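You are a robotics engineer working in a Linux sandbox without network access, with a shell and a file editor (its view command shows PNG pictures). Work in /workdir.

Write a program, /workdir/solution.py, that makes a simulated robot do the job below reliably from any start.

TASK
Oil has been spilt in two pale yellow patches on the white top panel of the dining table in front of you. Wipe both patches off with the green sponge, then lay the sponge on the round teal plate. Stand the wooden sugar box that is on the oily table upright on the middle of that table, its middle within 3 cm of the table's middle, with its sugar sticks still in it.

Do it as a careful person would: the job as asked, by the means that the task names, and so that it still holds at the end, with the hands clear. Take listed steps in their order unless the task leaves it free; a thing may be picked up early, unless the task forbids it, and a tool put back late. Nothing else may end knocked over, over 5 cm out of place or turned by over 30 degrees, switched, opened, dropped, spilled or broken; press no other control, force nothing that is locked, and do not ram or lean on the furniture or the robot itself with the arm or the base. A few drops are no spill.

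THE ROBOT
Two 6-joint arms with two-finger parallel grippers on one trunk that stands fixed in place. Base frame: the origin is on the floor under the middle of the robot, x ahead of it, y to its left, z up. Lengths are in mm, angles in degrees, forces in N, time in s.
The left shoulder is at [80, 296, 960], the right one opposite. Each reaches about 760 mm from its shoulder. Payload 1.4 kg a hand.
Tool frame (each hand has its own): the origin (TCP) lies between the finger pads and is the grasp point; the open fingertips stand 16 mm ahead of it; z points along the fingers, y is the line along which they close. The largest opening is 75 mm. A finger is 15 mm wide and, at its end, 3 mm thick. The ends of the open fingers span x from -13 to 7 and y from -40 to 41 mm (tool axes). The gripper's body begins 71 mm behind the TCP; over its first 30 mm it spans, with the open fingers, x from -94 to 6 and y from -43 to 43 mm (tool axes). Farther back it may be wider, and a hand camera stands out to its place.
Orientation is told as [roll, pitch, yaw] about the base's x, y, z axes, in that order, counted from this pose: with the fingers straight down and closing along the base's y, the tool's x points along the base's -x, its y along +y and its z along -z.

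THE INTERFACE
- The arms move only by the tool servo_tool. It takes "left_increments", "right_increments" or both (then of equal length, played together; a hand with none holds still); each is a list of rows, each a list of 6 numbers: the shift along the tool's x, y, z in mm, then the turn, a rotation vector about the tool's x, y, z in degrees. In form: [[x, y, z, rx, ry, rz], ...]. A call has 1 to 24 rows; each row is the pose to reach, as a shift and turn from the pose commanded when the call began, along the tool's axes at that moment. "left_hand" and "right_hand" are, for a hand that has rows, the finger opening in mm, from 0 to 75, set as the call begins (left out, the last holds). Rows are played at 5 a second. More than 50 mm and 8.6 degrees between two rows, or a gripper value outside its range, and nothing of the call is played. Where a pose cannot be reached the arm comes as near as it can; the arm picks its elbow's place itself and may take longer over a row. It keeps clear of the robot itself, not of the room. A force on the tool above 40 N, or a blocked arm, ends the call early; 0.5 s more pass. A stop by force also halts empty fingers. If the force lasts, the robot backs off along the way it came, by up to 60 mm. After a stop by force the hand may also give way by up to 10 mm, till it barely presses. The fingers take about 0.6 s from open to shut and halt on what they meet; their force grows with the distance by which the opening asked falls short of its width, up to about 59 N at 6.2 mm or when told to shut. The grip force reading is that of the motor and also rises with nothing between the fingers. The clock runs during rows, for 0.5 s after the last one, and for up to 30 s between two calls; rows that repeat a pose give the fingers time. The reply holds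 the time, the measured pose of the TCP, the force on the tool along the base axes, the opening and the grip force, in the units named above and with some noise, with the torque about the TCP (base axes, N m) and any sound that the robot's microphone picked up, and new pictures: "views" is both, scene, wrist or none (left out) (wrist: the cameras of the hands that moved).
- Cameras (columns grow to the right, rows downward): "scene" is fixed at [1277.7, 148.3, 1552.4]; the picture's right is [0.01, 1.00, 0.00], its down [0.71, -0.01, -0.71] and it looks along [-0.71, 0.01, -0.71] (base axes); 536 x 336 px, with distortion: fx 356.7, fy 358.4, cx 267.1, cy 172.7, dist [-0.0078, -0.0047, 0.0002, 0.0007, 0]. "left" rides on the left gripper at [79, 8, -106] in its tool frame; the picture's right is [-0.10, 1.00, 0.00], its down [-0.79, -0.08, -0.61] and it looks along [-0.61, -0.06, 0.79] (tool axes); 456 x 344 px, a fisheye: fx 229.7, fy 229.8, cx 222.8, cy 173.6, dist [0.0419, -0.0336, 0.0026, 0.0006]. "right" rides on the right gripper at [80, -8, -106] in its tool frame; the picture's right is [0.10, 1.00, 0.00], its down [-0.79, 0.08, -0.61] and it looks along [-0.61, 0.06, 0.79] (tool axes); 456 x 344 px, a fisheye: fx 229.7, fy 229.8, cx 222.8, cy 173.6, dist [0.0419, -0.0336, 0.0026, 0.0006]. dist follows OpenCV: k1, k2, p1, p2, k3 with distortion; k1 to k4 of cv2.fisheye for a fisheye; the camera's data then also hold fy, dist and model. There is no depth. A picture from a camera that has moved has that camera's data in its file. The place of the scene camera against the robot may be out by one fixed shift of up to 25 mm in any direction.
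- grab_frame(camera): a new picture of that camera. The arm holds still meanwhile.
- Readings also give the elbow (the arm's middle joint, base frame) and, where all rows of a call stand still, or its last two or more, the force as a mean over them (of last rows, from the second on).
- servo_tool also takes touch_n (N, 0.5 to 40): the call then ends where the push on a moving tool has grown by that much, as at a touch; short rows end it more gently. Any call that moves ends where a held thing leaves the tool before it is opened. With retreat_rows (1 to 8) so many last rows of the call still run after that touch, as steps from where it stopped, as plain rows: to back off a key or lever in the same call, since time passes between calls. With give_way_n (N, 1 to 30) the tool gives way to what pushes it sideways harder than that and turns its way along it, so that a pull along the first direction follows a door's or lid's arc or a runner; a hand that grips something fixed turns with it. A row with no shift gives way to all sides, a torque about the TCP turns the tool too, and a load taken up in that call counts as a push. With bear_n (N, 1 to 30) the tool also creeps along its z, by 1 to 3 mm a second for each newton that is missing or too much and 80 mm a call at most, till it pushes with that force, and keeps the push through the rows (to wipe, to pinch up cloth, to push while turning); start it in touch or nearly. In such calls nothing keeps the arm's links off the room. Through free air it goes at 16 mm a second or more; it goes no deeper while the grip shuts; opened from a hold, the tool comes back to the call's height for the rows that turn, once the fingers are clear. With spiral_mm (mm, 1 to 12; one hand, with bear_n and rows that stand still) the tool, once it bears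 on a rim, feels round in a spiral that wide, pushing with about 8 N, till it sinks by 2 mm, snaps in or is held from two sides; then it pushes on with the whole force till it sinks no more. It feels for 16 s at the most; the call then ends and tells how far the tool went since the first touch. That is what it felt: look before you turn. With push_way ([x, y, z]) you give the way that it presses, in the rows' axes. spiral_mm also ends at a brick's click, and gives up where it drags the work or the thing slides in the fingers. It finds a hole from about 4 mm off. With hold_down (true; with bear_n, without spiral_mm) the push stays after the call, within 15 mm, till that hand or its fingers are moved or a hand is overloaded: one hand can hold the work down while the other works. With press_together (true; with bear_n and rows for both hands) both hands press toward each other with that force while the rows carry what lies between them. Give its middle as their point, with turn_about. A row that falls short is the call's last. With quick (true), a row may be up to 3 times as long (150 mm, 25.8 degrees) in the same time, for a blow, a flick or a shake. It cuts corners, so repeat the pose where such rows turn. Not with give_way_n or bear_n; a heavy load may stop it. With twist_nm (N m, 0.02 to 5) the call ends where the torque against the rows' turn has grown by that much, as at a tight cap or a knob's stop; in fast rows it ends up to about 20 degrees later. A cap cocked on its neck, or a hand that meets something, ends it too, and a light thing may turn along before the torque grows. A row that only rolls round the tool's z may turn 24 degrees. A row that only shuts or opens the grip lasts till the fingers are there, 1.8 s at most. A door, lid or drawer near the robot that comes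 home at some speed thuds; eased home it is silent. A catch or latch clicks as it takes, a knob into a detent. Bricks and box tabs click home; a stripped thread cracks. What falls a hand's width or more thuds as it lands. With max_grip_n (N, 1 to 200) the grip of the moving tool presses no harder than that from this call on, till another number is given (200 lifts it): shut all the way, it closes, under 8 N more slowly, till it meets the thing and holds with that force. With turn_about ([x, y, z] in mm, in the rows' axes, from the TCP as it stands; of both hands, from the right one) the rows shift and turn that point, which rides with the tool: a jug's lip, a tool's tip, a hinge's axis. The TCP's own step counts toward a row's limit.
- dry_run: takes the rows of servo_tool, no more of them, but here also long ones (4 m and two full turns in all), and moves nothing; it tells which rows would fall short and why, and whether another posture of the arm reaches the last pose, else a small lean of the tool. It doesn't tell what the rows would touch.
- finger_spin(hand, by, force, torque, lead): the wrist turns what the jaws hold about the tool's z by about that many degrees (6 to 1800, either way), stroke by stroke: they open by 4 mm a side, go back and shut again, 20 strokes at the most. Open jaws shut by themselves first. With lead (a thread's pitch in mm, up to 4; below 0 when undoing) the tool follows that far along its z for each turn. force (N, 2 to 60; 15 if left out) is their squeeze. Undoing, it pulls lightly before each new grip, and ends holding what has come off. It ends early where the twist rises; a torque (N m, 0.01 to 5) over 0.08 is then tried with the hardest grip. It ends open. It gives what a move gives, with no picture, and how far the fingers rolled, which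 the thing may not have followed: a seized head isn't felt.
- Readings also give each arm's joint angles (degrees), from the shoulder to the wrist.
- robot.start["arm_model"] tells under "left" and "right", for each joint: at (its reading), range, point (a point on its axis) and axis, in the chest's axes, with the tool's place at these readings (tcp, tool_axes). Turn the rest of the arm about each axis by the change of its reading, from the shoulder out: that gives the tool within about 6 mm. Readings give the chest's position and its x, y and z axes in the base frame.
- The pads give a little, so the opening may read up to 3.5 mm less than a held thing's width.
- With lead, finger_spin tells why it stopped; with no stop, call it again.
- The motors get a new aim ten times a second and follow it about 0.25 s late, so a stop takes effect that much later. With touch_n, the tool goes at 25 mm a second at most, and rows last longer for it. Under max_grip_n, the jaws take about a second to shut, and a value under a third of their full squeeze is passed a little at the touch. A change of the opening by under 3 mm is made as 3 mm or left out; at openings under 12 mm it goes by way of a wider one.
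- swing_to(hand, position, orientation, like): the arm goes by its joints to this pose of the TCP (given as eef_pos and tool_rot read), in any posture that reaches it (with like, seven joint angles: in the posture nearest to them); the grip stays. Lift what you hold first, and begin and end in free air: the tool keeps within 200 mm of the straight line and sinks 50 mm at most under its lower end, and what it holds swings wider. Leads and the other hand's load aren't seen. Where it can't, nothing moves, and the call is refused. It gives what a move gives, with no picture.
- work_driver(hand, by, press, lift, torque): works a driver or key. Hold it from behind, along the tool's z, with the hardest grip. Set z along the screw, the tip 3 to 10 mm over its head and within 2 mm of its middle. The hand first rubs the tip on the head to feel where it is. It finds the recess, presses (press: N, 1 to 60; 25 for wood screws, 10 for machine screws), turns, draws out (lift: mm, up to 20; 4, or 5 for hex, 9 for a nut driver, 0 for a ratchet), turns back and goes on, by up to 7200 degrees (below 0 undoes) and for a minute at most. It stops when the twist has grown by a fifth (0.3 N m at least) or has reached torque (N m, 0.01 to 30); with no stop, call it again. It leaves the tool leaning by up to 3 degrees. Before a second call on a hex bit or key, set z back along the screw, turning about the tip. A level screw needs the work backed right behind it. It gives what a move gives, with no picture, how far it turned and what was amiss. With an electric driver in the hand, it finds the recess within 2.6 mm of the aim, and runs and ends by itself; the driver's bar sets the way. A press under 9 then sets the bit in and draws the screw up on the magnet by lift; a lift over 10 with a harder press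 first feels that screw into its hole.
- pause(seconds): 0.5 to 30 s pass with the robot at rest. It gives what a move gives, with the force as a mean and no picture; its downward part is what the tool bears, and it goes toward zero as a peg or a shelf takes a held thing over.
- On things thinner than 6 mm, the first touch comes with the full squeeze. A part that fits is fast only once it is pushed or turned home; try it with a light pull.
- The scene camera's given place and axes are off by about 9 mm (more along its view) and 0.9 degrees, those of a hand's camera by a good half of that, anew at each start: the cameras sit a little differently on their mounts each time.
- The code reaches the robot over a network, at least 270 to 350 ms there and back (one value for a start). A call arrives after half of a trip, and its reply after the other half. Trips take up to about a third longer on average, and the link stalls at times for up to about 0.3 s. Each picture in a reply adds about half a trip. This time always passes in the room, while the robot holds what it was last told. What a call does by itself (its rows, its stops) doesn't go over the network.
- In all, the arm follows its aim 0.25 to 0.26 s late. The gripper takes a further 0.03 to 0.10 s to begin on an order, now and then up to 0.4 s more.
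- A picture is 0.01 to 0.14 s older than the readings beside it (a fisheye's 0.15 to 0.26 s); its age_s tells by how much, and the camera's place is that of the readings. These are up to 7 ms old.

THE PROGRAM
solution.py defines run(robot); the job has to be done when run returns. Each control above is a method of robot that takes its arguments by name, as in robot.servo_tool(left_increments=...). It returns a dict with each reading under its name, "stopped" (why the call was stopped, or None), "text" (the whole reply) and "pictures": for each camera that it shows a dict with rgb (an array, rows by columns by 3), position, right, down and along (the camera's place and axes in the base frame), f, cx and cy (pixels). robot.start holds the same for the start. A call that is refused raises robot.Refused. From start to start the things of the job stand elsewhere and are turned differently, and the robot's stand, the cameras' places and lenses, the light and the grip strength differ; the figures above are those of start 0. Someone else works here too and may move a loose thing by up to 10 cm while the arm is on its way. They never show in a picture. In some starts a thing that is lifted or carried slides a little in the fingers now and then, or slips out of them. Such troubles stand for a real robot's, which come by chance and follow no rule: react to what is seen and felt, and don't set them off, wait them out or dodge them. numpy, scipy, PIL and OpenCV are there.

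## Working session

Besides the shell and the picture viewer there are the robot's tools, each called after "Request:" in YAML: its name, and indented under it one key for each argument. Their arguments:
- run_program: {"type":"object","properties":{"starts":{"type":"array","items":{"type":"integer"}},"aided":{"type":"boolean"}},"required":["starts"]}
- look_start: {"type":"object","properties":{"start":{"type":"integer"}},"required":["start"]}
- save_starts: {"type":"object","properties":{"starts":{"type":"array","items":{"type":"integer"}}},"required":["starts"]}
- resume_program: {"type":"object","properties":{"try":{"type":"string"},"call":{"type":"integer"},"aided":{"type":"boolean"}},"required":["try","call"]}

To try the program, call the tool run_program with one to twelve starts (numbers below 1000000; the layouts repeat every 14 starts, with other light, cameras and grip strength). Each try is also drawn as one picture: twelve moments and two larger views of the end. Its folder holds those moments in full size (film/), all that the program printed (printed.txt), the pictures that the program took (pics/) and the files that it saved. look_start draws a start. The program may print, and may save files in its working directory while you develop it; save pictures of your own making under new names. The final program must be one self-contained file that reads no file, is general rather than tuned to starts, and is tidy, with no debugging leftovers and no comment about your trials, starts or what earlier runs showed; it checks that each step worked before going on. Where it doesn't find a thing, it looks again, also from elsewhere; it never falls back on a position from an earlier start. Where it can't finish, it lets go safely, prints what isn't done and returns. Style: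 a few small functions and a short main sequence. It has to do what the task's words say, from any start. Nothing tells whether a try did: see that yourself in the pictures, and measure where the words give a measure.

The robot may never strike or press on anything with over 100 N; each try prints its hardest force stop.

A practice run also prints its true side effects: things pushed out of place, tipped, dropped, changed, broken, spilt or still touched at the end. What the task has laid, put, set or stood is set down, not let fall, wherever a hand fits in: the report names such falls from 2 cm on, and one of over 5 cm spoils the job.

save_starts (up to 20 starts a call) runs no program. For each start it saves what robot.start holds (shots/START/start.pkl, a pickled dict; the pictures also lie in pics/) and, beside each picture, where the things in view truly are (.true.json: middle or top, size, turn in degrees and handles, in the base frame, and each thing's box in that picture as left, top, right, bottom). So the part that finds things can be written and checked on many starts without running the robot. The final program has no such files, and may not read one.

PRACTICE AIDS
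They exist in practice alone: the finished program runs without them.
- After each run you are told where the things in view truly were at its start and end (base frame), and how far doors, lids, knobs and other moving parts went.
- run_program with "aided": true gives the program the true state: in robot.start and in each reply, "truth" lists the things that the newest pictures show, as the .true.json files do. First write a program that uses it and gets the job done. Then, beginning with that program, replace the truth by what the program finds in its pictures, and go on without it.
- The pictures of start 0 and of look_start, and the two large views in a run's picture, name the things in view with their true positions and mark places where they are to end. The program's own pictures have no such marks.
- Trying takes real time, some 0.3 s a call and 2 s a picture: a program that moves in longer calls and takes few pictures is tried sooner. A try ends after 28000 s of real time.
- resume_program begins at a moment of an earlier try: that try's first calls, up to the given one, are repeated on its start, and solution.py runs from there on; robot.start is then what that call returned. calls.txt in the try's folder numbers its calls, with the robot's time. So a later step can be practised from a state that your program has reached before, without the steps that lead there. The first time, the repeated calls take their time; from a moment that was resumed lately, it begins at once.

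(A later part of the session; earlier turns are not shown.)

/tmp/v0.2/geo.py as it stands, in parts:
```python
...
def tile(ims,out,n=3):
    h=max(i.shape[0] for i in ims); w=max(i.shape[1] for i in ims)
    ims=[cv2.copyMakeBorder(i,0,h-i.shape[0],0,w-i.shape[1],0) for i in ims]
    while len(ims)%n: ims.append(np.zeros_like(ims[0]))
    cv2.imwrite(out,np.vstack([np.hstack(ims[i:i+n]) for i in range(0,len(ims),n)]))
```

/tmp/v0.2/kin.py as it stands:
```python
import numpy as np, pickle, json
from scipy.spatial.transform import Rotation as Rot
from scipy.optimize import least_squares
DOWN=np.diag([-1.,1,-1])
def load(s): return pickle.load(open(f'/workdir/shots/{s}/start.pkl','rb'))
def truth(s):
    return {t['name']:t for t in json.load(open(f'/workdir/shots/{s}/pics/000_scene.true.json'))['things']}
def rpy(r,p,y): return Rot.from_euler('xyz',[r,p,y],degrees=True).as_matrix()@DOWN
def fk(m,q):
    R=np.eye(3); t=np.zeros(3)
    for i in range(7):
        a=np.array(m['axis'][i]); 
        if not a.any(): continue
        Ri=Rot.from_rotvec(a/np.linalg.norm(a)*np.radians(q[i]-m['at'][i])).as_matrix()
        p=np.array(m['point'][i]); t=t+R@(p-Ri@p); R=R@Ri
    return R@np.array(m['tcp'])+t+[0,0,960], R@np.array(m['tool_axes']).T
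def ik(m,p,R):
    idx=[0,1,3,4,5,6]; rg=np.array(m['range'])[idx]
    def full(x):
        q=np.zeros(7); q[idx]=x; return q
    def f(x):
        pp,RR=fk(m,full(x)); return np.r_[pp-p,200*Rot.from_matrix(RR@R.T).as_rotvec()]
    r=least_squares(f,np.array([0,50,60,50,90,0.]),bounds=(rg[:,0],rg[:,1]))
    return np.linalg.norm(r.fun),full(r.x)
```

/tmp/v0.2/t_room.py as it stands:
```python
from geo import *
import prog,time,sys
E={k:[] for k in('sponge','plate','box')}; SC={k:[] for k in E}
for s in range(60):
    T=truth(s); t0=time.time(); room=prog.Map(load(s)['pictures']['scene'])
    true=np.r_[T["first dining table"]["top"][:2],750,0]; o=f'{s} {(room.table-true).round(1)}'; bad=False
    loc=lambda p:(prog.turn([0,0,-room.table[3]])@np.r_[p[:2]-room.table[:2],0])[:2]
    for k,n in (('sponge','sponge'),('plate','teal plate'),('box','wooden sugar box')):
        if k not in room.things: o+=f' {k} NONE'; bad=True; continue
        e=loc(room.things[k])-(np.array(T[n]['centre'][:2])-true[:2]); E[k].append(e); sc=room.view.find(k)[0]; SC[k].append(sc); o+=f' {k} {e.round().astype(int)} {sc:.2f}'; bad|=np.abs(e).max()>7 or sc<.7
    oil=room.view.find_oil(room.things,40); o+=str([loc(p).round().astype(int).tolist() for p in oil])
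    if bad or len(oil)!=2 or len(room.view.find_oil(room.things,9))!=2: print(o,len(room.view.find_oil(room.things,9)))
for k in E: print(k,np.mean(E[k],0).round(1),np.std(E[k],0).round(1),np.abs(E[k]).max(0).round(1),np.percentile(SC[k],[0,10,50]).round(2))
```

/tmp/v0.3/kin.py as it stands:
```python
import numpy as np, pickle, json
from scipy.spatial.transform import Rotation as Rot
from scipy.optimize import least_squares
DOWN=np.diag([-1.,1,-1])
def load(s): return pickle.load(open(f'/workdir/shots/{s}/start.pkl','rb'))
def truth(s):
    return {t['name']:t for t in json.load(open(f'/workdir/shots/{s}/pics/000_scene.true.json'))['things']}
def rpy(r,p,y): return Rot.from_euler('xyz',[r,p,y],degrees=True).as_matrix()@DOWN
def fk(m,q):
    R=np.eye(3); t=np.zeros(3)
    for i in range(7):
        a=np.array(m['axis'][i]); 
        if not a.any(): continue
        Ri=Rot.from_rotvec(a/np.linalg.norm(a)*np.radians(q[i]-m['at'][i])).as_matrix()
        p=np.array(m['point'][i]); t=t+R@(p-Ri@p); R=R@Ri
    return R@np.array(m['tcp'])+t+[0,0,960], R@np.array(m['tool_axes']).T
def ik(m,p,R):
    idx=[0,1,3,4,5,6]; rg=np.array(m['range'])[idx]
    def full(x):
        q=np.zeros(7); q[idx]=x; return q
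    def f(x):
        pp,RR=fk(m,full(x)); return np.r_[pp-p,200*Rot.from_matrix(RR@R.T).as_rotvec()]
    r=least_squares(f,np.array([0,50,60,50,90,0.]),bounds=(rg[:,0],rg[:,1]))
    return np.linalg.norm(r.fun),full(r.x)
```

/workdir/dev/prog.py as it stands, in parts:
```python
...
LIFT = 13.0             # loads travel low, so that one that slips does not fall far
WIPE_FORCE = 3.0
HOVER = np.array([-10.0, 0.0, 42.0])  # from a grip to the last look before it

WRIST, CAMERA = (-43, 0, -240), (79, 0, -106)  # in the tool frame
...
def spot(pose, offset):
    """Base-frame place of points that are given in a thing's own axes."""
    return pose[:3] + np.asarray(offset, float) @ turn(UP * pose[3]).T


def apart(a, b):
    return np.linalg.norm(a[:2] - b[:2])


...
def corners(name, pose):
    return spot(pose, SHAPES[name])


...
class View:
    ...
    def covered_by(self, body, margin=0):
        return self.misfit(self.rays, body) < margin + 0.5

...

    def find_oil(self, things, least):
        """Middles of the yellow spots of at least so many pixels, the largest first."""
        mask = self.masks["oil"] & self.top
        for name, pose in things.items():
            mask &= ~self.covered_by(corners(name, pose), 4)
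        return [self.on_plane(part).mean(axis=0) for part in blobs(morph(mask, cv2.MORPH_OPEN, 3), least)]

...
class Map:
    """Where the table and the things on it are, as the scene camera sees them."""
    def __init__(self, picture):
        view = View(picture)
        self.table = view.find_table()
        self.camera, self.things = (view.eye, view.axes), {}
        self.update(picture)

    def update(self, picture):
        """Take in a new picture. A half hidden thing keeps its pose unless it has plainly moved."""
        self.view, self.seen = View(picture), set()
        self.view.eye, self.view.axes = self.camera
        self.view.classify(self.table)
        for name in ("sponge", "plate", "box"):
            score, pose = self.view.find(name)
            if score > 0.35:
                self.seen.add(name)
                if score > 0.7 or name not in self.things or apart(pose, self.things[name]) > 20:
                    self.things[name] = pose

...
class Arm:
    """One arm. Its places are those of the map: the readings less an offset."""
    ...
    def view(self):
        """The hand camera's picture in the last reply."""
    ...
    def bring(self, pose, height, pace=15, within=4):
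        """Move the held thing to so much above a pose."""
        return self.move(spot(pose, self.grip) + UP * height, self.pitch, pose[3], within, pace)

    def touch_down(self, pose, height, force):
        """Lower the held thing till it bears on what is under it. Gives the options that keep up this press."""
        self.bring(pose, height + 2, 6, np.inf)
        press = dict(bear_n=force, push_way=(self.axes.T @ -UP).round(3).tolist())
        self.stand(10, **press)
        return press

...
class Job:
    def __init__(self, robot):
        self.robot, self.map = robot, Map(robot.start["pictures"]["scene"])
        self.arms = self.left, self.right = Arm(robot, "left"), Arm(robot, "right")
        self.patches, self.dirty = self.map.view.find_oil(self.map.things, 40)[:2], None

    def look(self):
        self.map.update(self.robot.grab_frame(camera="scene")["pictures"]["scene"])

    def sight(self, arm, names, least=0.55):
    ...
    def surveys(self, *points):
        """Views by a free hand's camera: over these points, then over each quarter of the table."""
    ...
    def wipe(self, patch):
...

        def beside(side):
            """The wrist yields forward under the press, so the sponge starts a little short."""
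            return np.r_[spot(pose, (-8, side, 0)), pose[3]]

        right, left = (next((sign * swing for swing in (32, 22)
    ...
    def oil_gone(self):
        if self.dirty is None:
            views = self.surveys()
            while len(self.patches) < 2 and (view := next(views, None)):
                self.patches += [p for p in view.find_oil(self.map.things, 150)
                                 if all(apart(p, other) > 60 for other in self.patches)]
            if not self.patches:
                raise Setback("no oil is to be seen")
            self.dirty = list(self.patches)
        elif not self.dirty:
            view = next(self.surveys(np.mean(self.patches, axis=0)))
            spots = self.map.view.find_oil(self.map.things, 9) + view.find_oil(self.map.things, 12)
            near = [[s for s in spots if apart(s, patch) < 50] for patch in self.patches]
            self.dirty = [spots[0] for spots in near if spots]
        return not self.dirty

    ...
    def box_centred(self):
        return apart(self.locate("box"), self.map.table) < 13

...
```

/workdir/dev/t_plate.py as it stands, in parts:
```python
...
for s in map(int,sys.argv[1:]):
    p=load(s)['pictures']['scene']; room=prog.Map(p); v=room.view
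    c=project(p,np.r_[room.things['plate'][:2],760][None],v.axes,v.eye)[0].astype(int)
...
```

```bash
cd /workdir/dev; python - <<'EOF'
s=open('prog.py').read()
s=s.replace('''    def find_oil(self''','''    def same_part(self, name, pose, old):
        """Whether all that shows of a thing at a pose would also fit its old pose."""
        shown = self.masks[name] & self.covered_by(corners(name, pose))
        return (shown & self.covered_by(corners(name, old), 2)).sum() > 0.95 * shown.sum()

    def find_oil(self''')
s=s.replace('''                if score > 0.7 or name not in self.things or apart(pose, self.things[name]) > 20:
''','''                if score > 0.85 or name not in self.things or not self.view.same_part(name, pose, self.things[name]):
''')
s=s.replace('''        self.bring(pose, height + 2, 6, np.inf)
''','''        self.bring(np.r_[spot(pose, (-YIELD, 0, 0)), pose[3]], height + 2, 6, np.inf)
''')
s=s.replace('''WIPE_FORCE = 3.0
''','''WIPE_FORCE = 3.0
YIELD = 6.0             # a leaning hand gives way forward when it presses down, so it aims this much short
''')
s=s.replace('''        def beside(side):
            """The wrist yields forward under the press, so the sponge starts a little short."""
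            return np.r_[spot(pose, (-8, side, 0)), pose[3]]
''','''        def beside(side):
            return np.r_[spot(pose, (-YIELD, side, 0)), pose[3]]
''')
s=s.replace('''        self.robot, self.map = robot, Map(robot.start["pictures"]["scene"])
        self.arms = self.left, self.right = Arm(robot, "left"), Arm(robot, "right")
        self.patches, self.dirty = self.map.view.find_oil(self.map.things, 40)[:2], None

    def look(self):
        self.map.update(self.robot.grab_frame(camera="scene")["pictures"]["scene"])
''','''        self.robot, self.map, self.patches, self.dirty = robot, None, [], None
        self.arms = self.left, self.right = Arm(robot, "left"), Arm(robot, "right")

    def look(self):
        picture = self.robot.grab_frame(camera="scene")["pictures"]["scene"]
        self.map = self.map or Map(picture)
        self.map.update(picture)
''')
s=s.replace('''        self.camera, self.things = (view.eye, view.axes), {}
        self.update(picture)
''','''        self.camera, self.things = (view.eye, view.axes), {}
''')
s=s.replace('''        if self.dirty is None:
            views = self.surveys()
''','''        if self.dirty is None:
            self.look()
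            self.patches, views = self.map.view.find_oil(self.map.things, 40)[:2], self.surveys()
''')
s=s.replace('''self.map.table) < 13''','''self.map.table) < 18''')
open('prog.py','w').write(s)
for f in ('t_room.py','t_plate.py'):
    t=open(f).read()
    t=t.replace("room=prog.Map(load(s)['pictures']['scene'])","room=prog.Map(load(s)['pictures']['scene']); room.update(load(s)['pictures']['scene'])").replace("room=prog.Map(p);","room=prog.Map(p); room.update(p);")
    open(f,'w').write(t)
EOF
python - <<'EOF'
import sys; sys.path.insert(0,'/workdir/dev')
from geo import *
for s in range(14):
    T=truth(s); print(s,T['first dining table']['top'][:2],'box',T['wooden sugar box']['centre'][:2],T['wooden sugar box']['yaw'],'sponge',T['sponge']['centre'][:2],'plate',T['teal plate']['centre'][:2])
EOF
cd ..; cat dev/prog.py dev/rec.py > solution.py; python -c "import solution"
```

```text
0 [605.0, 90.0] box [615.0, 223.0] 0.0 sponge [334.0, -64.0] plate [377.0, 308.0]
1 [605.0, 40.0] box [606.0, 164.0] 0.0 sponge [450.0, -150.0] plate [355.0, 168.0]
2 [605.0, 90.0] box [712.0, 183.0] 0.0 sponge [459.0, -67.0] plate [375.0, 323.0]
3 [655.0, 40.0] box [679.0, 273.0] 0.0 sponge [500.0, -150.0] plate [406.0, 141.0]
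4 [605.0, -10.0] box [680.0, 141.0] 0.0 sponge [450.0, -200.0] plate [409.0, 221.0]
5 [605.0, 40.0] box [599.0, 187.0] 0.0 sponge [450.0, -150.0] plate [359.0, 164.0]
6 [555.0, -10.0] box [537.0, 142.0] 0.0 sponge [400.0, -200.0] plate [313.0, 165.0]
7 [555.0, 40.0] box [659.0, 166.0] 0.0 sponge [400.0, -150.0] plate [358.0, 162.0]
8 [605.0, 90.0] box [661.0, 245.0] 0.0 sponge [450.0, -100.0] plate [371.0, 236.0]
9 [605.0, 40.0] box [618.0, 128.0] 0.0 sponge [450.0, -150.0] plate [374.0, 184.0]
10 [605.0, 40.0] box [626.0, 212.0] 0.0 sponge [450.0, -150.0] plate [345.0, 287.0]
11 [655.0, 40.0] box [674.0, 167.0] 0.0 sponge [388.0, -77.0] plate [395.0, 261.0]
12 [605.0, 40.0] box [640.0, 180.0] 0.0 sponge [450.0, -150.0] plate [398.0, 176.0]
13 [605.0, 90.0] box [660.0, 293.0] 0.0 sponge [450.0, -100.0] plate [372.0, 305.0]
```

Request:
run_program:
  starts: [2,4,5,6,7,8]
  aided: true

```text
start 2: the program ran to its end; ended at 221 s after 125 calls; force stops 0; side effects: none; picture: runs/012_start2/film.png
truly, at the start (base frame, mm): sponge middle [459.0, -67.0, 766.0]; teal plate middle [375.0, 323.0, 758.0], turned 72.0 degrees; wooden sugar box middle [712.0, 183.0, 777.0], turned 0.0 degrees; first dining table top [605.0, 90.0, 750.0], turned 0.0 degrees; sugar stick middle [712.0, 208.0, 759.0], turned 0.0 degrees; sugar stick middle [712.0, 183.0, 759.0], turned 0.0 degrees; sugar stick middle [712.0, 158.0, 759.0], turned 0.0 degrees
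truly, at the end (base frame, mm): sponge middle [375.0, 319.0, 772.0]; teal plate middle [375.0, 323.0, 758.0], turned 72.0 degrees; wooden sugar box middle [615.0, 97.0, 777.0], turned -2.0 degrees; first dining table top [605.0, 90.0, 750.0], turned 0.0 degrees
l n2 [578.  145.4 797.5] [-0.2, -38.7, -0.6] F[5.9, -1.6, -2.6] gap 5.6 56.9N   
  118 t210.4 l n10 [584.  141.9 795.6] [-1.3, -40.6, 0.2] F[-2.9, 1.8, 2.1] gap 5.6 57.0N  {'bear_n': 1.5} 
  119 t212.8 l n6 [589.2 139.7 798.1] [-2.3, -42.2, 1.0] F[-1.4, 0.9, 1.5] gap 74.7 0.2N 75  
  120 t214.6 l n5 [584.4 141.1 830.7] [0.5, -36.3, -0.9] F[1.2, -0.1, -3.6] gap 74.7 0.0N   
  121 t216.3 l n4 [584.2 141.2 910. ] [0.1, -37.8, -0.6] F[0.2, 0.3, -3.6] gap 74.7 0.0N   
  122 t219.1 l n10 [299.1 394.4 979.8] [0.1, -1.4, -0.3] F[3.5, 0.1, 1.8] gap 74.7 0.0N   
## box_centred
    [123] scene  sponge [374 323  -1] 0.96 plate [380 327   2] 0.96 box [614 103  -3] 0.96 table [605.7  92.5  -0.7]
## box_centred -> True
## sponge_laid
    [124] scene  sponge [374 323  -1] 0.96 plate [380 327  -2] 0.96 box [614 103  -2] 0.95 table [605.7  92.5  -0.7]
    [125] scene  sponge [374 323   0] 0.96 plate [380 327   2] 0.97 box [614 103  -2] 0.96 table [605.7  92.5  -0.7]
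## sponge_laid -> True
## let_go




























































































































































































































































































































































































































































































































































































































































































































































































































































































































































































































































































































































































































































































































































































































































































































































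end

start 4: the program ran to its end; ended at 187 s after 103 calls; force stops 0; side effects: none; picture: runs/012_start4/film.png
truly, at the start (base frame, mm): sponge middle [450.0, -200.0, 766.0]; teal plate middle [409.0, 221.0, 758.0], turned 46.0 degrees; wooden sugar box middle [680.0, 141.0, 777.0], turned 0.0 degrees; first dining table top [605.0, -10.0, 750.0], turned 0.0 degrees
truly, at the end (base frame, mm): sponge middle [407.0, 228.0, 772.0]; teal plate middle [409.0, 221.0, 758.0], turned 46.0 degrees; wooden sugar box middle [607.0, -13.0, 777.0], turned 2.0 degrees; first dining table top [605.0, -10.0, 750.0], turned 0.0 degrees
.4 l n3 [610.2  39.7 789.9] [0.2, -38.2, 0.2] F[7.4, -4.3, -3.7] gap 5.8 52.1N   
  96 t173.3 l n10 [614.2  37.3 788.8] [-0.6, -39.2, 0.7] F[-4.1, 2.1, 2.3] gap 5.8 52.2N  {'bear_n': 1.5} 
  97 t176.7 l n6 [614.   38.2 789.2] [-0.4, -39.1, 0.6] F[-1.2, 0.6, -0.2] gap 74.9 0.1N 75  
  98 t178.9 l n5 [616.   35.9 826.4] [-1.0, -38.9, 1.6] F[-7.3, 4.4, -0.5] gap 74.9 0.1N   
  99 t180.7 l n4 [616.7  36.  910. ] [-0.4, -38.4, 0.8] F[-8.5, 6.8, -3.0] gap 74.9 0.1N   
  100 t184.2 l n13 [315.  401.9 983.1] [-0.4, 0.0, 0.1] F[0.2, -0.9, -1.7] gap 74.9 0.1N   
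## box_centred
    [101] scene  sponge [418 224  60] 0.96 plate [428 218   2] 0.96 box [626 -15   2] 0.95 table [624.4 -11.8   0.4]
## box_centred -> True
## sponge_laid
    [102] scene  sponge [419 224  60] 0.95 plate [428 217   0] 0.97 box [626 -14   2] 0.96 table [624.4 -11.8   0.4]
    [103] scene  sponge [419 224  60] 0.95 plate [428 218   2] 0.97 box [626 -15   2] 0.95 table [624.4 -11.8   0.4]
## sponge_laid -> True
## let_go




























































































































































































































































































































































































































































































































































































































































































































































































































































































































































































































































































































































































































































































































































































































































































































































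end

start 5: the program ran to its end; ended at 180 s after 101 calls; force stops 0; side effects: none; picture: runs/012_start5/film.png
truly, at the start (base frame, mm): sponge middle [450.0, -150.0, 766.0]; teal plate middle [359.0, 164.0, 758.0], turned -178.0 degrees; wooden sugar box middle [599.0, 187.0, 777.0], turned 0.0 degrees; first dining table top [605.0, 40.0, 750.0], turned 0.0 degrees; sugar stick middle [599.0, 162.0, 759.0], turned 0.0 degrees; sugar stick middle [599.0, 187.0, 759.0], turned 0.0 degrees; sugar stick middle [599.0, 212.0, 759.0], turned 0.0 degrees
truly, at the end (base frame, mm): sponge middle [369.0, 156.0, 772.0]; teal plate middle [359.0, 164.0, 758.0], turned -178.0 degrees; wooden sugar box middle [597.0, 36.0, 777.0], turned 1.0 degrees; first dining table top [605.0, 40.0, 750.0], turned 0.0 degrees
 l n3 [588.6 100.8 790.1] [0.1, -29.9, -0.4] F[4.0, -0.9, -0.7] gap 5.6 51.9N   
  94 t168.2 l n10 [589.2  99.5 788.7] [-0.1, -30.2, -0.3] F[-0.4, 0.1, 4.0] gap 5.6 51.6N  {'bear_n': 1.5} 
  95 t171.1 l n6 [588.8 100.2 789. ] [0.1, -30.1, -0.5] F[-3.0, 1.0, -0.3] gap 74.6 0.0N 75  
  96 t172.9 l n5 [589.6  97.7 818.2] [-0.8, -30.2, -0.2] F[-4.3, 2.2, -3.1] gap 74.6 0.0N   
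  97 t174.6 l n4 [589.8  97.6 899.5] [-0.6, -30.4, -0.3] F[0.4, 1.1, -2.7] gap 74.6 0.1N   
  98 t177.8 l n12 [294.7 412.4 987.2] [-0.2, -0.6, 0.1] F[-0.1, 0.1, -1.2] gap 74.6 0.2N   
## box_centred
    [99] scene  sponge [363 165  59] 0.91 plate [359 176   1] 0.93 box [595  47   0] 0.95 table [601.1  48.9  -0.6]
## box_centred -> True
## sponge_laid
    [100] scene  sponge [363 165  58] 0.92 plate [359 175   0] 0.94 box [596  47   0] 0.95 table [601.1  48.9  -0.6]
    [101] scene  sponge [363 165  59] 0.91 plate [359 176   1] 0.94 box [595  47  -1] 0.95 table [601.1  48.9  -0.6]
## sponge_laid -> True
## let_go




























































































































































































































































































































































































































































































































































































































































































































































































































































































































































































































































































































































































































































































































































































































































































































































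end

start 6: the program ran to its end; ended at 179 s after 100 calls; force stops 0; side effects: none; picture: runs/012_start6/film.png
truly, at the start (base frame, mm): sponge middle [400.0, -200.0, 766.0]; teal plate middle [313.0, 165.0, 758.0], turned 66.0 degrees; wooden sugar box middle [537.0, 142.0, 777.0], turned 0.0 degrees; first dining table top [555.0, -10.0, 750.0], turned 0.0 degrees; sugar stick middle [537.0, 142.0, 759.0], turned 0.0 degrees; sugar stick middle [537.0, 167.0, 759.0], turned 0.0 degrees; sugar stick middle [537.0, 117.0, 759.0], turned 0.0 degrees
truly, at the end (base frame, mm): sponge middle [320.0, 153.0, 772.0]; teal plate middle [313.0, 165.0, 758.0], turned 66.0 degrees; wooden sugar box middle [554.0, -6.0, 777.0], turned -7.0 degrees; first dining table top [555.0, -10.0, 750.0], turned 0.0 degrees
 t163.6 l n3 [558.3  42.4 795.3] [-1.2, -25.5, 0.5] F[7.4, -3.0, 1.4] gap 5.4 60.2N   
  93 t166.5 l n10 [558.1  41.5 793.2] [-1.8, -25.6, 0.7] F[5.8, -2.1, 2.1] gap 5.8 59.7N  {'bear_n': 1.5} 
  94 t169.1 l n6 [556.2  43.  787.2] [-1.4, -25.5, 0.6] F[-1.2, 0.9, 0.3] gap 74.9 0.2N 75  
  95 t170.9 l n5 [553.1  43.  828.3] [0.5, -24.3, -0.5] F[6.5, -3.6, -0.9] gap 74.9 0.0N   
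  96 t172.8 l n4 [554.1  42.7 914.6] [-0.2, -25.5, -0.3] F[0.9, -0.9, -0.7] gap 74.9 0.0N   
  97 t176.1 l n12 [294.4 402.3 981.5] [0.4, -0.3, 0.4] F[4.3, 0.6, 1.1] gap 74.9 0.0N   
## box_centred
    [98] scene  sponge [326 161  64] 0.94 plate [323 170   4] 0.95 box [564  -1  -7] 0.96 table [564.4  -6.2  -0.2]
## box_centred -> True
## sponge_laid
    [99] scene  sponge [326 161  65] 0.94 plate [323 170   1] 0.94 box [564  -1  -7] 0.96 table [564.4  -6.2  -0.2]
    [100] scene  sponge [326 161  64] 0.94 plate [323 170   1] 0.94 box [564  -1  -7] 0.96 table [564.4  -6.2  -0.2]
## sponge_laid -> True
## let_go




























































































































































































































































































































































































































































































































































































































































































































































































































































































































































































































































































































































































































































































































































































































































































































































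end

start 7: the program ran to its end; ended at 177 s after 102 calls; force stops 0; side effects: none; picture: runs/012_start7/film.png
truly, at the start (base frame, mm): sponge middle [400.0, -150.0, 766.0]; teal plate middle [358.0, 162.0, 758.0], turned 86.0 degrees; wooden sugar box middle [659.0, 166.0, 777.0], turned 0.0 degrees; first dining table top [555.0, 40.0, 750.0], turned 0.0 degrees; sugar stick middle [659.0, 141.0, 759.0], turned 0.0 degrees; sugar stick middle [659.0, 166.0, 759.0], turned 0.0 degrees; sugar stick middle [659.0, 191.0, 759.0], turned 0.0 degrees
truly, at the end (base frame, mm): sponge middle [357.0, 164.0, 772.0]; teal plate middle [358.0, 162.0, 758.0], turned 86.0 degrees; wooden sugar box middle [555.0, 40.0, 777.0], turned 0.0 degrees; first dining table top [555.0, 40.0, 750.0], turned 0.0 degrees
.6 l n2 [548.5 101.  793.4] [-0.1, -34.3, 0.3] F[4.3, -1.6, -4.0] gap 5.4 57.9N   
  95 t165.4 l n10 [553.   97.7 788.6] [-0.9, -35.8, 0.7] F[-0.6, 0.8, 3.6] gap 5.4 57.7N  {'bear_n': 1.5} 
  96 t168.3 l n6 [552.7  98.3 788.7] [-0.7, -35.6, 0.6] F[-1.8, 0.3, 0.1] gap 74.9 0.1N 75  
  97 t170.2 l n6 [554.5  97.1 823.9] [-0.6, -34.3, 0.4] F[-0.8, 0.3, -2.1] gap 74.9 0.1N   
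  98 t171.8 l n4 [553.7  96.2 904.4] [-0.5, -34.2, 0.3] F[0.9, 0.7, -3.3] gap 74.9 0.0N   
  99 t174.9 l n11 [299.4 403.  984.5] [-0.4, -0.3, 0.0] F[-1.6, -0.3, -2.9] gap 74.9 0.2N   
## box_centred
    [100] scene  sponge [356 171  65] 0.94 plate [363 170  -1] 0.97 box [562  49   0] 0.95 table [560.3  47.9  -0.1]
## box_centred -> True
## sponge_laid
    [101] scene  sponge [356 172  63] 0.95 plate [363 170  -1] 0.97 box [562  49   0] 0.94 table [560.3  47.9  -0.1]
    [102] scene  sponge [356 171  64] 0.93 plate [363 169   0] 0.96 box [562  49   0] 0.95 table [560.3  47.9  -0.1]
## sponge_laid -> True
## let_go




























































































































































































































































































































































































































































































































































































































































































































































































































































































































































































































































































































































































































































































































































































































































































































































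end

start 8: the program ran to its end; ended at 190 s after 102 calls; force stops 0; side effects: none; picture: runs/012_start8/film.png
truly, at the start (base frame, mm): sponge middle [450.0, -100.0, 766.0]; teal plate middle [371.0, 236.0, 758.0], turned 155.0 degrees; wooden sugar box middle [661.0, 245.0, 777.0], turned 0.0 degrees; first dining table top [605.0, 90.0, 750.0], turned 0.0 degrees; sugar stick middle [661.0, 245.0, 759.0], turned 0.0 degrees; sugar stick middle [661.0, 270.0, 759.0], turned 0.0 degrees; sugar stick middle [661.0, 220.0, 759.0], turned 0.0 degrees
truly, at the end (base frame, mm): sponge middle [376.0, 242.0, 772.0]; teal plate middle [371.0, 236.0, 758.0], turned 155.0 degrees; wooden sugar box middle [607.0, 90.0, 777.0], turned -1.0 degrees; first dining table top [605.0, 90.0, 750.0], turned 0.0 degrees
4.1 l n3 [603.8 146.1 793.1] [0.1, -34.1, -0.5] F[4.4, -1.2, -2.8] gap 5.6 58.5N   
  95 t177.0 l n10 [610.2 143.4 792.3] [-0.9, -36.0, 0.2] F[-1.6, -0.1, 2.5] gap 5.6 57.9N  {'bear_n': 1.5} 
  96 t180.1 l n6 [610.  143.8 792.6] [-0.9, -35.9, 0.2] F[0.1, -0.7, -0.9] gap 74.4 0.1N 75  
  97 t182.1 l n5 [610.9 142.7 827. ] [-0.2, -34.0, 0.0] F[2.1, 0.1, -3.3] gap 74.4 0.2N   
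  98 t183.8 l n4 [610.4 142.  904.6] [-0.1, -33.9, -0.1] F[-0.5, 0.9, -1.8] gap 74.4 0.1N   
  99 t186.9 l n11 [306.2 401.7 988.1] [0.0, -1.2, 0.4] F[4.9, 1.6, 2.5] gap 74.4 0.1N   
## box_centred
    [100] scene  sponge [380 247  59] 0.94 plate [384 241  -2] 0.94 box [618  95  -1] 0.90 table [617.4  92.9  -0.4]
## box_centred -> True
## sponge_laid
    [101] scene  sponge [380 247  59] 0.94 plate [384 240   0] 0.95 box [617  95  -1] 0.88 table [617.4  92.9  -0.4]
    [102] scene  sponge [380 246  61] 0.94 plate [384 240   1] 0.94 box [618  95  -1] 0.89 table [617.4  92.9  -0.4]
## sponge_laid -> True
## let_go




























































































































































































































































































































































































































































































































































































































































































































































































































































































































































































































































































































































































































































































































































































































































































































































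end
```

```bash
cd /workdir; for r in runs/009_start* runs/012_start*; do echo "== $r"; grep -E "Setback|oil (scene|wrist)|Not done|Trouble|Traceback|out of reach|sound|heard" $r/printed.txt | cut -c1-250; done; echo; grep -v '^$' runs/012_start6/printed.txt | cut -c1-200 | awk '/^## centre_box/{f=1} f' | head -n 30
```

```text
== runs/009_start0
    oil scene [array([621., -17.]), array([469.,  32.])]
    oil scene []
    oil wrist []
  115 t217.6 l n4 [621.2 145.1 883.6] [0.2, -23.2, -0.2] F[7.6, -2.9, -0.6] gap 74.8 0.2N   ["left hand out of reach, approached as far as the arm can: row 3 (row 3: the arm can't take that pose from this posture; short by 11.0 mm and 0.0 degrees)"]
== runs/009_start13
    oil scene [array([576., -31.]), array([424.,  15.])]
    oil scene []
    oil wrist []
== runs/009_start2
    oil scene [array([596., -18.]), array([445.,  32.])]
    oil scene []
    oil wrist []
Setback: the box has moved
Setback: the box has moved
Setback: the box has moved
Setback: the box has moved
Setback: the box has moved
Not done: stand the box in the middle
== runs/009_start3
    oil scene [array([663., -58.]), array([511., -10.])]
    oil scene []
    oil wrist []
  98 t177.7 l n4 [652.1 100.8 903.1] [0.0, -37.9, -0.2] F[-8.5, 2.8, -0.7] gap 75.0 0.0N   ['left hand out of reach, approached as far as the arm can: row 4 (row 4: the arm is stretched; short by 11.0 mm and 0.0 degrees)']
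== runs/012_start2
    oil scene [array([596., -18.]), array([445.,  32.])]
    oil scene []
    oil wrist []
== runs/012_start4
    oil scene [array([ 618., -122.]), array([466., -75.])]
    oil scene []
    oil wrist []
== runs/012_start5
    oil scene [array([593., -61.]), array([443., -12.])]
    oil scene []
    oil wrist []
== runs/012_start6
    oil scene [array([ 554., -115.]), array([404., -67.])]
    oil scene []
    oil wrist []
== runs/012_start7
    oil scene [array([553., -62.]), array([402., -15.])]
    oil scene []
    oil wrist []
== runs/012_start8
    oil scene [array([606., -17.]), array([457.,  32.])]
    oil scene []
    oil wrist []

## centre_box
  76 t138.5 l n10 [521.6 153.  903.7] [-0.1, -10.2, -17.9] F[4.6, -1.3, 1.1] gap 74.9 0.0N   
  77 t139.6 l n1 [521.9 153.3 903.2] [-0.1, -10.3, -17.9] F[-0.6, 1.4, 0.9] gap 74.9 0.3N  {'views': 'both'} 
    [77] scene  sponge [326 161  64] 0.94 plate [321 170   3] 0.88 box [549 146   0] 0.96 table [564.4  -6.2  -0.2]
    [77] wrist box [567.6 135.4 748.7   6.7] score 0.97
    offset left [-9.1 -2.1 -0.8]
  78 t142.6 l n5 [518.2 196.2 818.9] [0.8, -23.4, 5.8] F[3.2, -0.8, 0.5] gap 74.9 0.1N   
  79 t143.6 l n1 [522.4 196.3 831.5] [-0.2, -25.3, 6.9] F[4.5, -1.0, -0.5] gap 74.9 0.0N   
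  80 t144.7 l n1 [522.4 196.4 831.4] [-0.2, -25.3, 6.9] F[3.9, -1.6, 0.0] gap 74.9 0.1N  {'views': 'both'} 
    [80] scene  sponge [327 161  65] 0.94 plate [320 169   3] 0.93 box [549 146   0] 0.91 table [564.4  -6.2  -0.2]
    [80] wrist box [555.8 146.5 750.5   6.2] score 0.82
    offset left [-2.1 -1.7 -0.3]
  81 t146.9 l n1 [525.  195.2 838.3] [-0.6, -26.5, 7.0] F[-8.5, 1.1, 0.6] gap 74.9 0.1N   
  82 t147.9 l n1 [522.5 197.1 827.7] [0.2, -24.8, 6.1] F[-9.5, 1.0, 0.0] gap 74.9 0.1N   
  83 t149.3 l n3 [529.  198.7 801.2] [0.5, -24.4, 6.2] F[-6.1, 0.7, 1.7] gap 74.9 0.1N   
  84 t150.8 l n3 [535.  196.7 787.8] [-0.2, -25.1, 6.0] F[-0.2, -1.3, 1.2] gap 74.9 0.1N   
  85 t153.6 l n8 [539.  193.4 790.3] [-1.8, -25.6, 6.6] F[-0.1, 0.2, 2.7] gap 5.8 59.7N 0 {'max_grip_n': 200} 
  86 t154.8 l n2 [537.  194.1 795.5] [0.0, -25.0, 6.1] F[-6.8, 2.2, -1.8] gap 5.4 60.3N   
  87 t156.1 l n2 [533.6 195.4 799.3] [0.9, -23.7, 5.8] F[-2.6, 0.6, -1.4] gap 5.4 60.4N   
  88 t157.2 l n1 [535.7 195.1 801.6] [0.8, -24.0, 5.8] F[3.9, -1.1, -3.5] gap 5.4 59.5N   
  89 t158.3 l n1 [537.  194.3 802.1] [0.6, -24.4, 5.8] F[9.4, -1.4, -3.6] gap 5.4 60.0N   
  90 t161.1 l n10 [565.5  48.  813.6] [-0.1, -26.7, -0.2] F[-11.8, 7.9, -1.7] gap 5.4 59.8N   
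  91 t162.2 l n1 [561.6  46.  806.2] [0.4, -25.3, -0.2] F[-11.1, 5.7, -1.4] gap 5.4 60.3N   
## put_down
  92 t163.6 l n3 [558.3  42.4 795.3] [-1.2, -25.5, 0.5] F[7.4, -3.0, 1.4] gap 5.4 60.2N   
  93 t166.5 l n10 [558.1  41.5 793.2] [-1.8, -25.6, 0.7] F[5.8, -2.1, 2.1] gap 5.8 59.7N  {'bear_n': 1.5} 
  94 t169.1 l n6 [556.2  43.  787.2] [-1.4, -25.5, 0.6] F[-1.2, 0.9, 0.3] gap 74.9 0.2N 75  
  95 t170.9 l n5 [553.1  43.  828.3] [0.5, -24.3, -0.5] F[6.5, -3.6, -0.9] gap 74.9 0.0N   
  96 t172.8 l n4 [554.1  42.7 914.6] [-0.2, -25.5, -0.3] F[0.9, -0.9, -0.7] gap 74.9 0.0N   
  97 t176.1 l n12 [294.4 402.3 981.5] [0.4, -0.3, 0.4] F[4.3, 0.6, 1.1] gap 74.9 0.0N   
```

```bash
cd /workdir/dev; ls ../runs/012_start2/film; cat > ends.py <<'EOF'
from geo import *
import sys,glob
ims=[]
for r in sys.argv[1:]:
    f=sorted(glob.glob(r+'/pics/*_scene.png'))[-1]; im=cv2.imread(f); im=cv2.resize(im[80:,40:500],None,fx=1.4,fy=1.4,interpolation=cv2.INTER_CUBIC)
    cv2.putText(im,r.split('/')[-1],(5,20),0,0.7,(0,0,255),2); ims.append(im)
tile(ims,'/workdir/dev/z.png',3)
EOF
python ends.py ../runs/012_start* ../runs/009_start{0,13,3}
```

```text
00_0s.png
01_12s.png
02_33s.png
03_61s.png
04_80s.png
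05_101s.png
06_124s.png
07_131s.png
08_163s.png
09_178s.png
10_210s.png
11_221s.png
```

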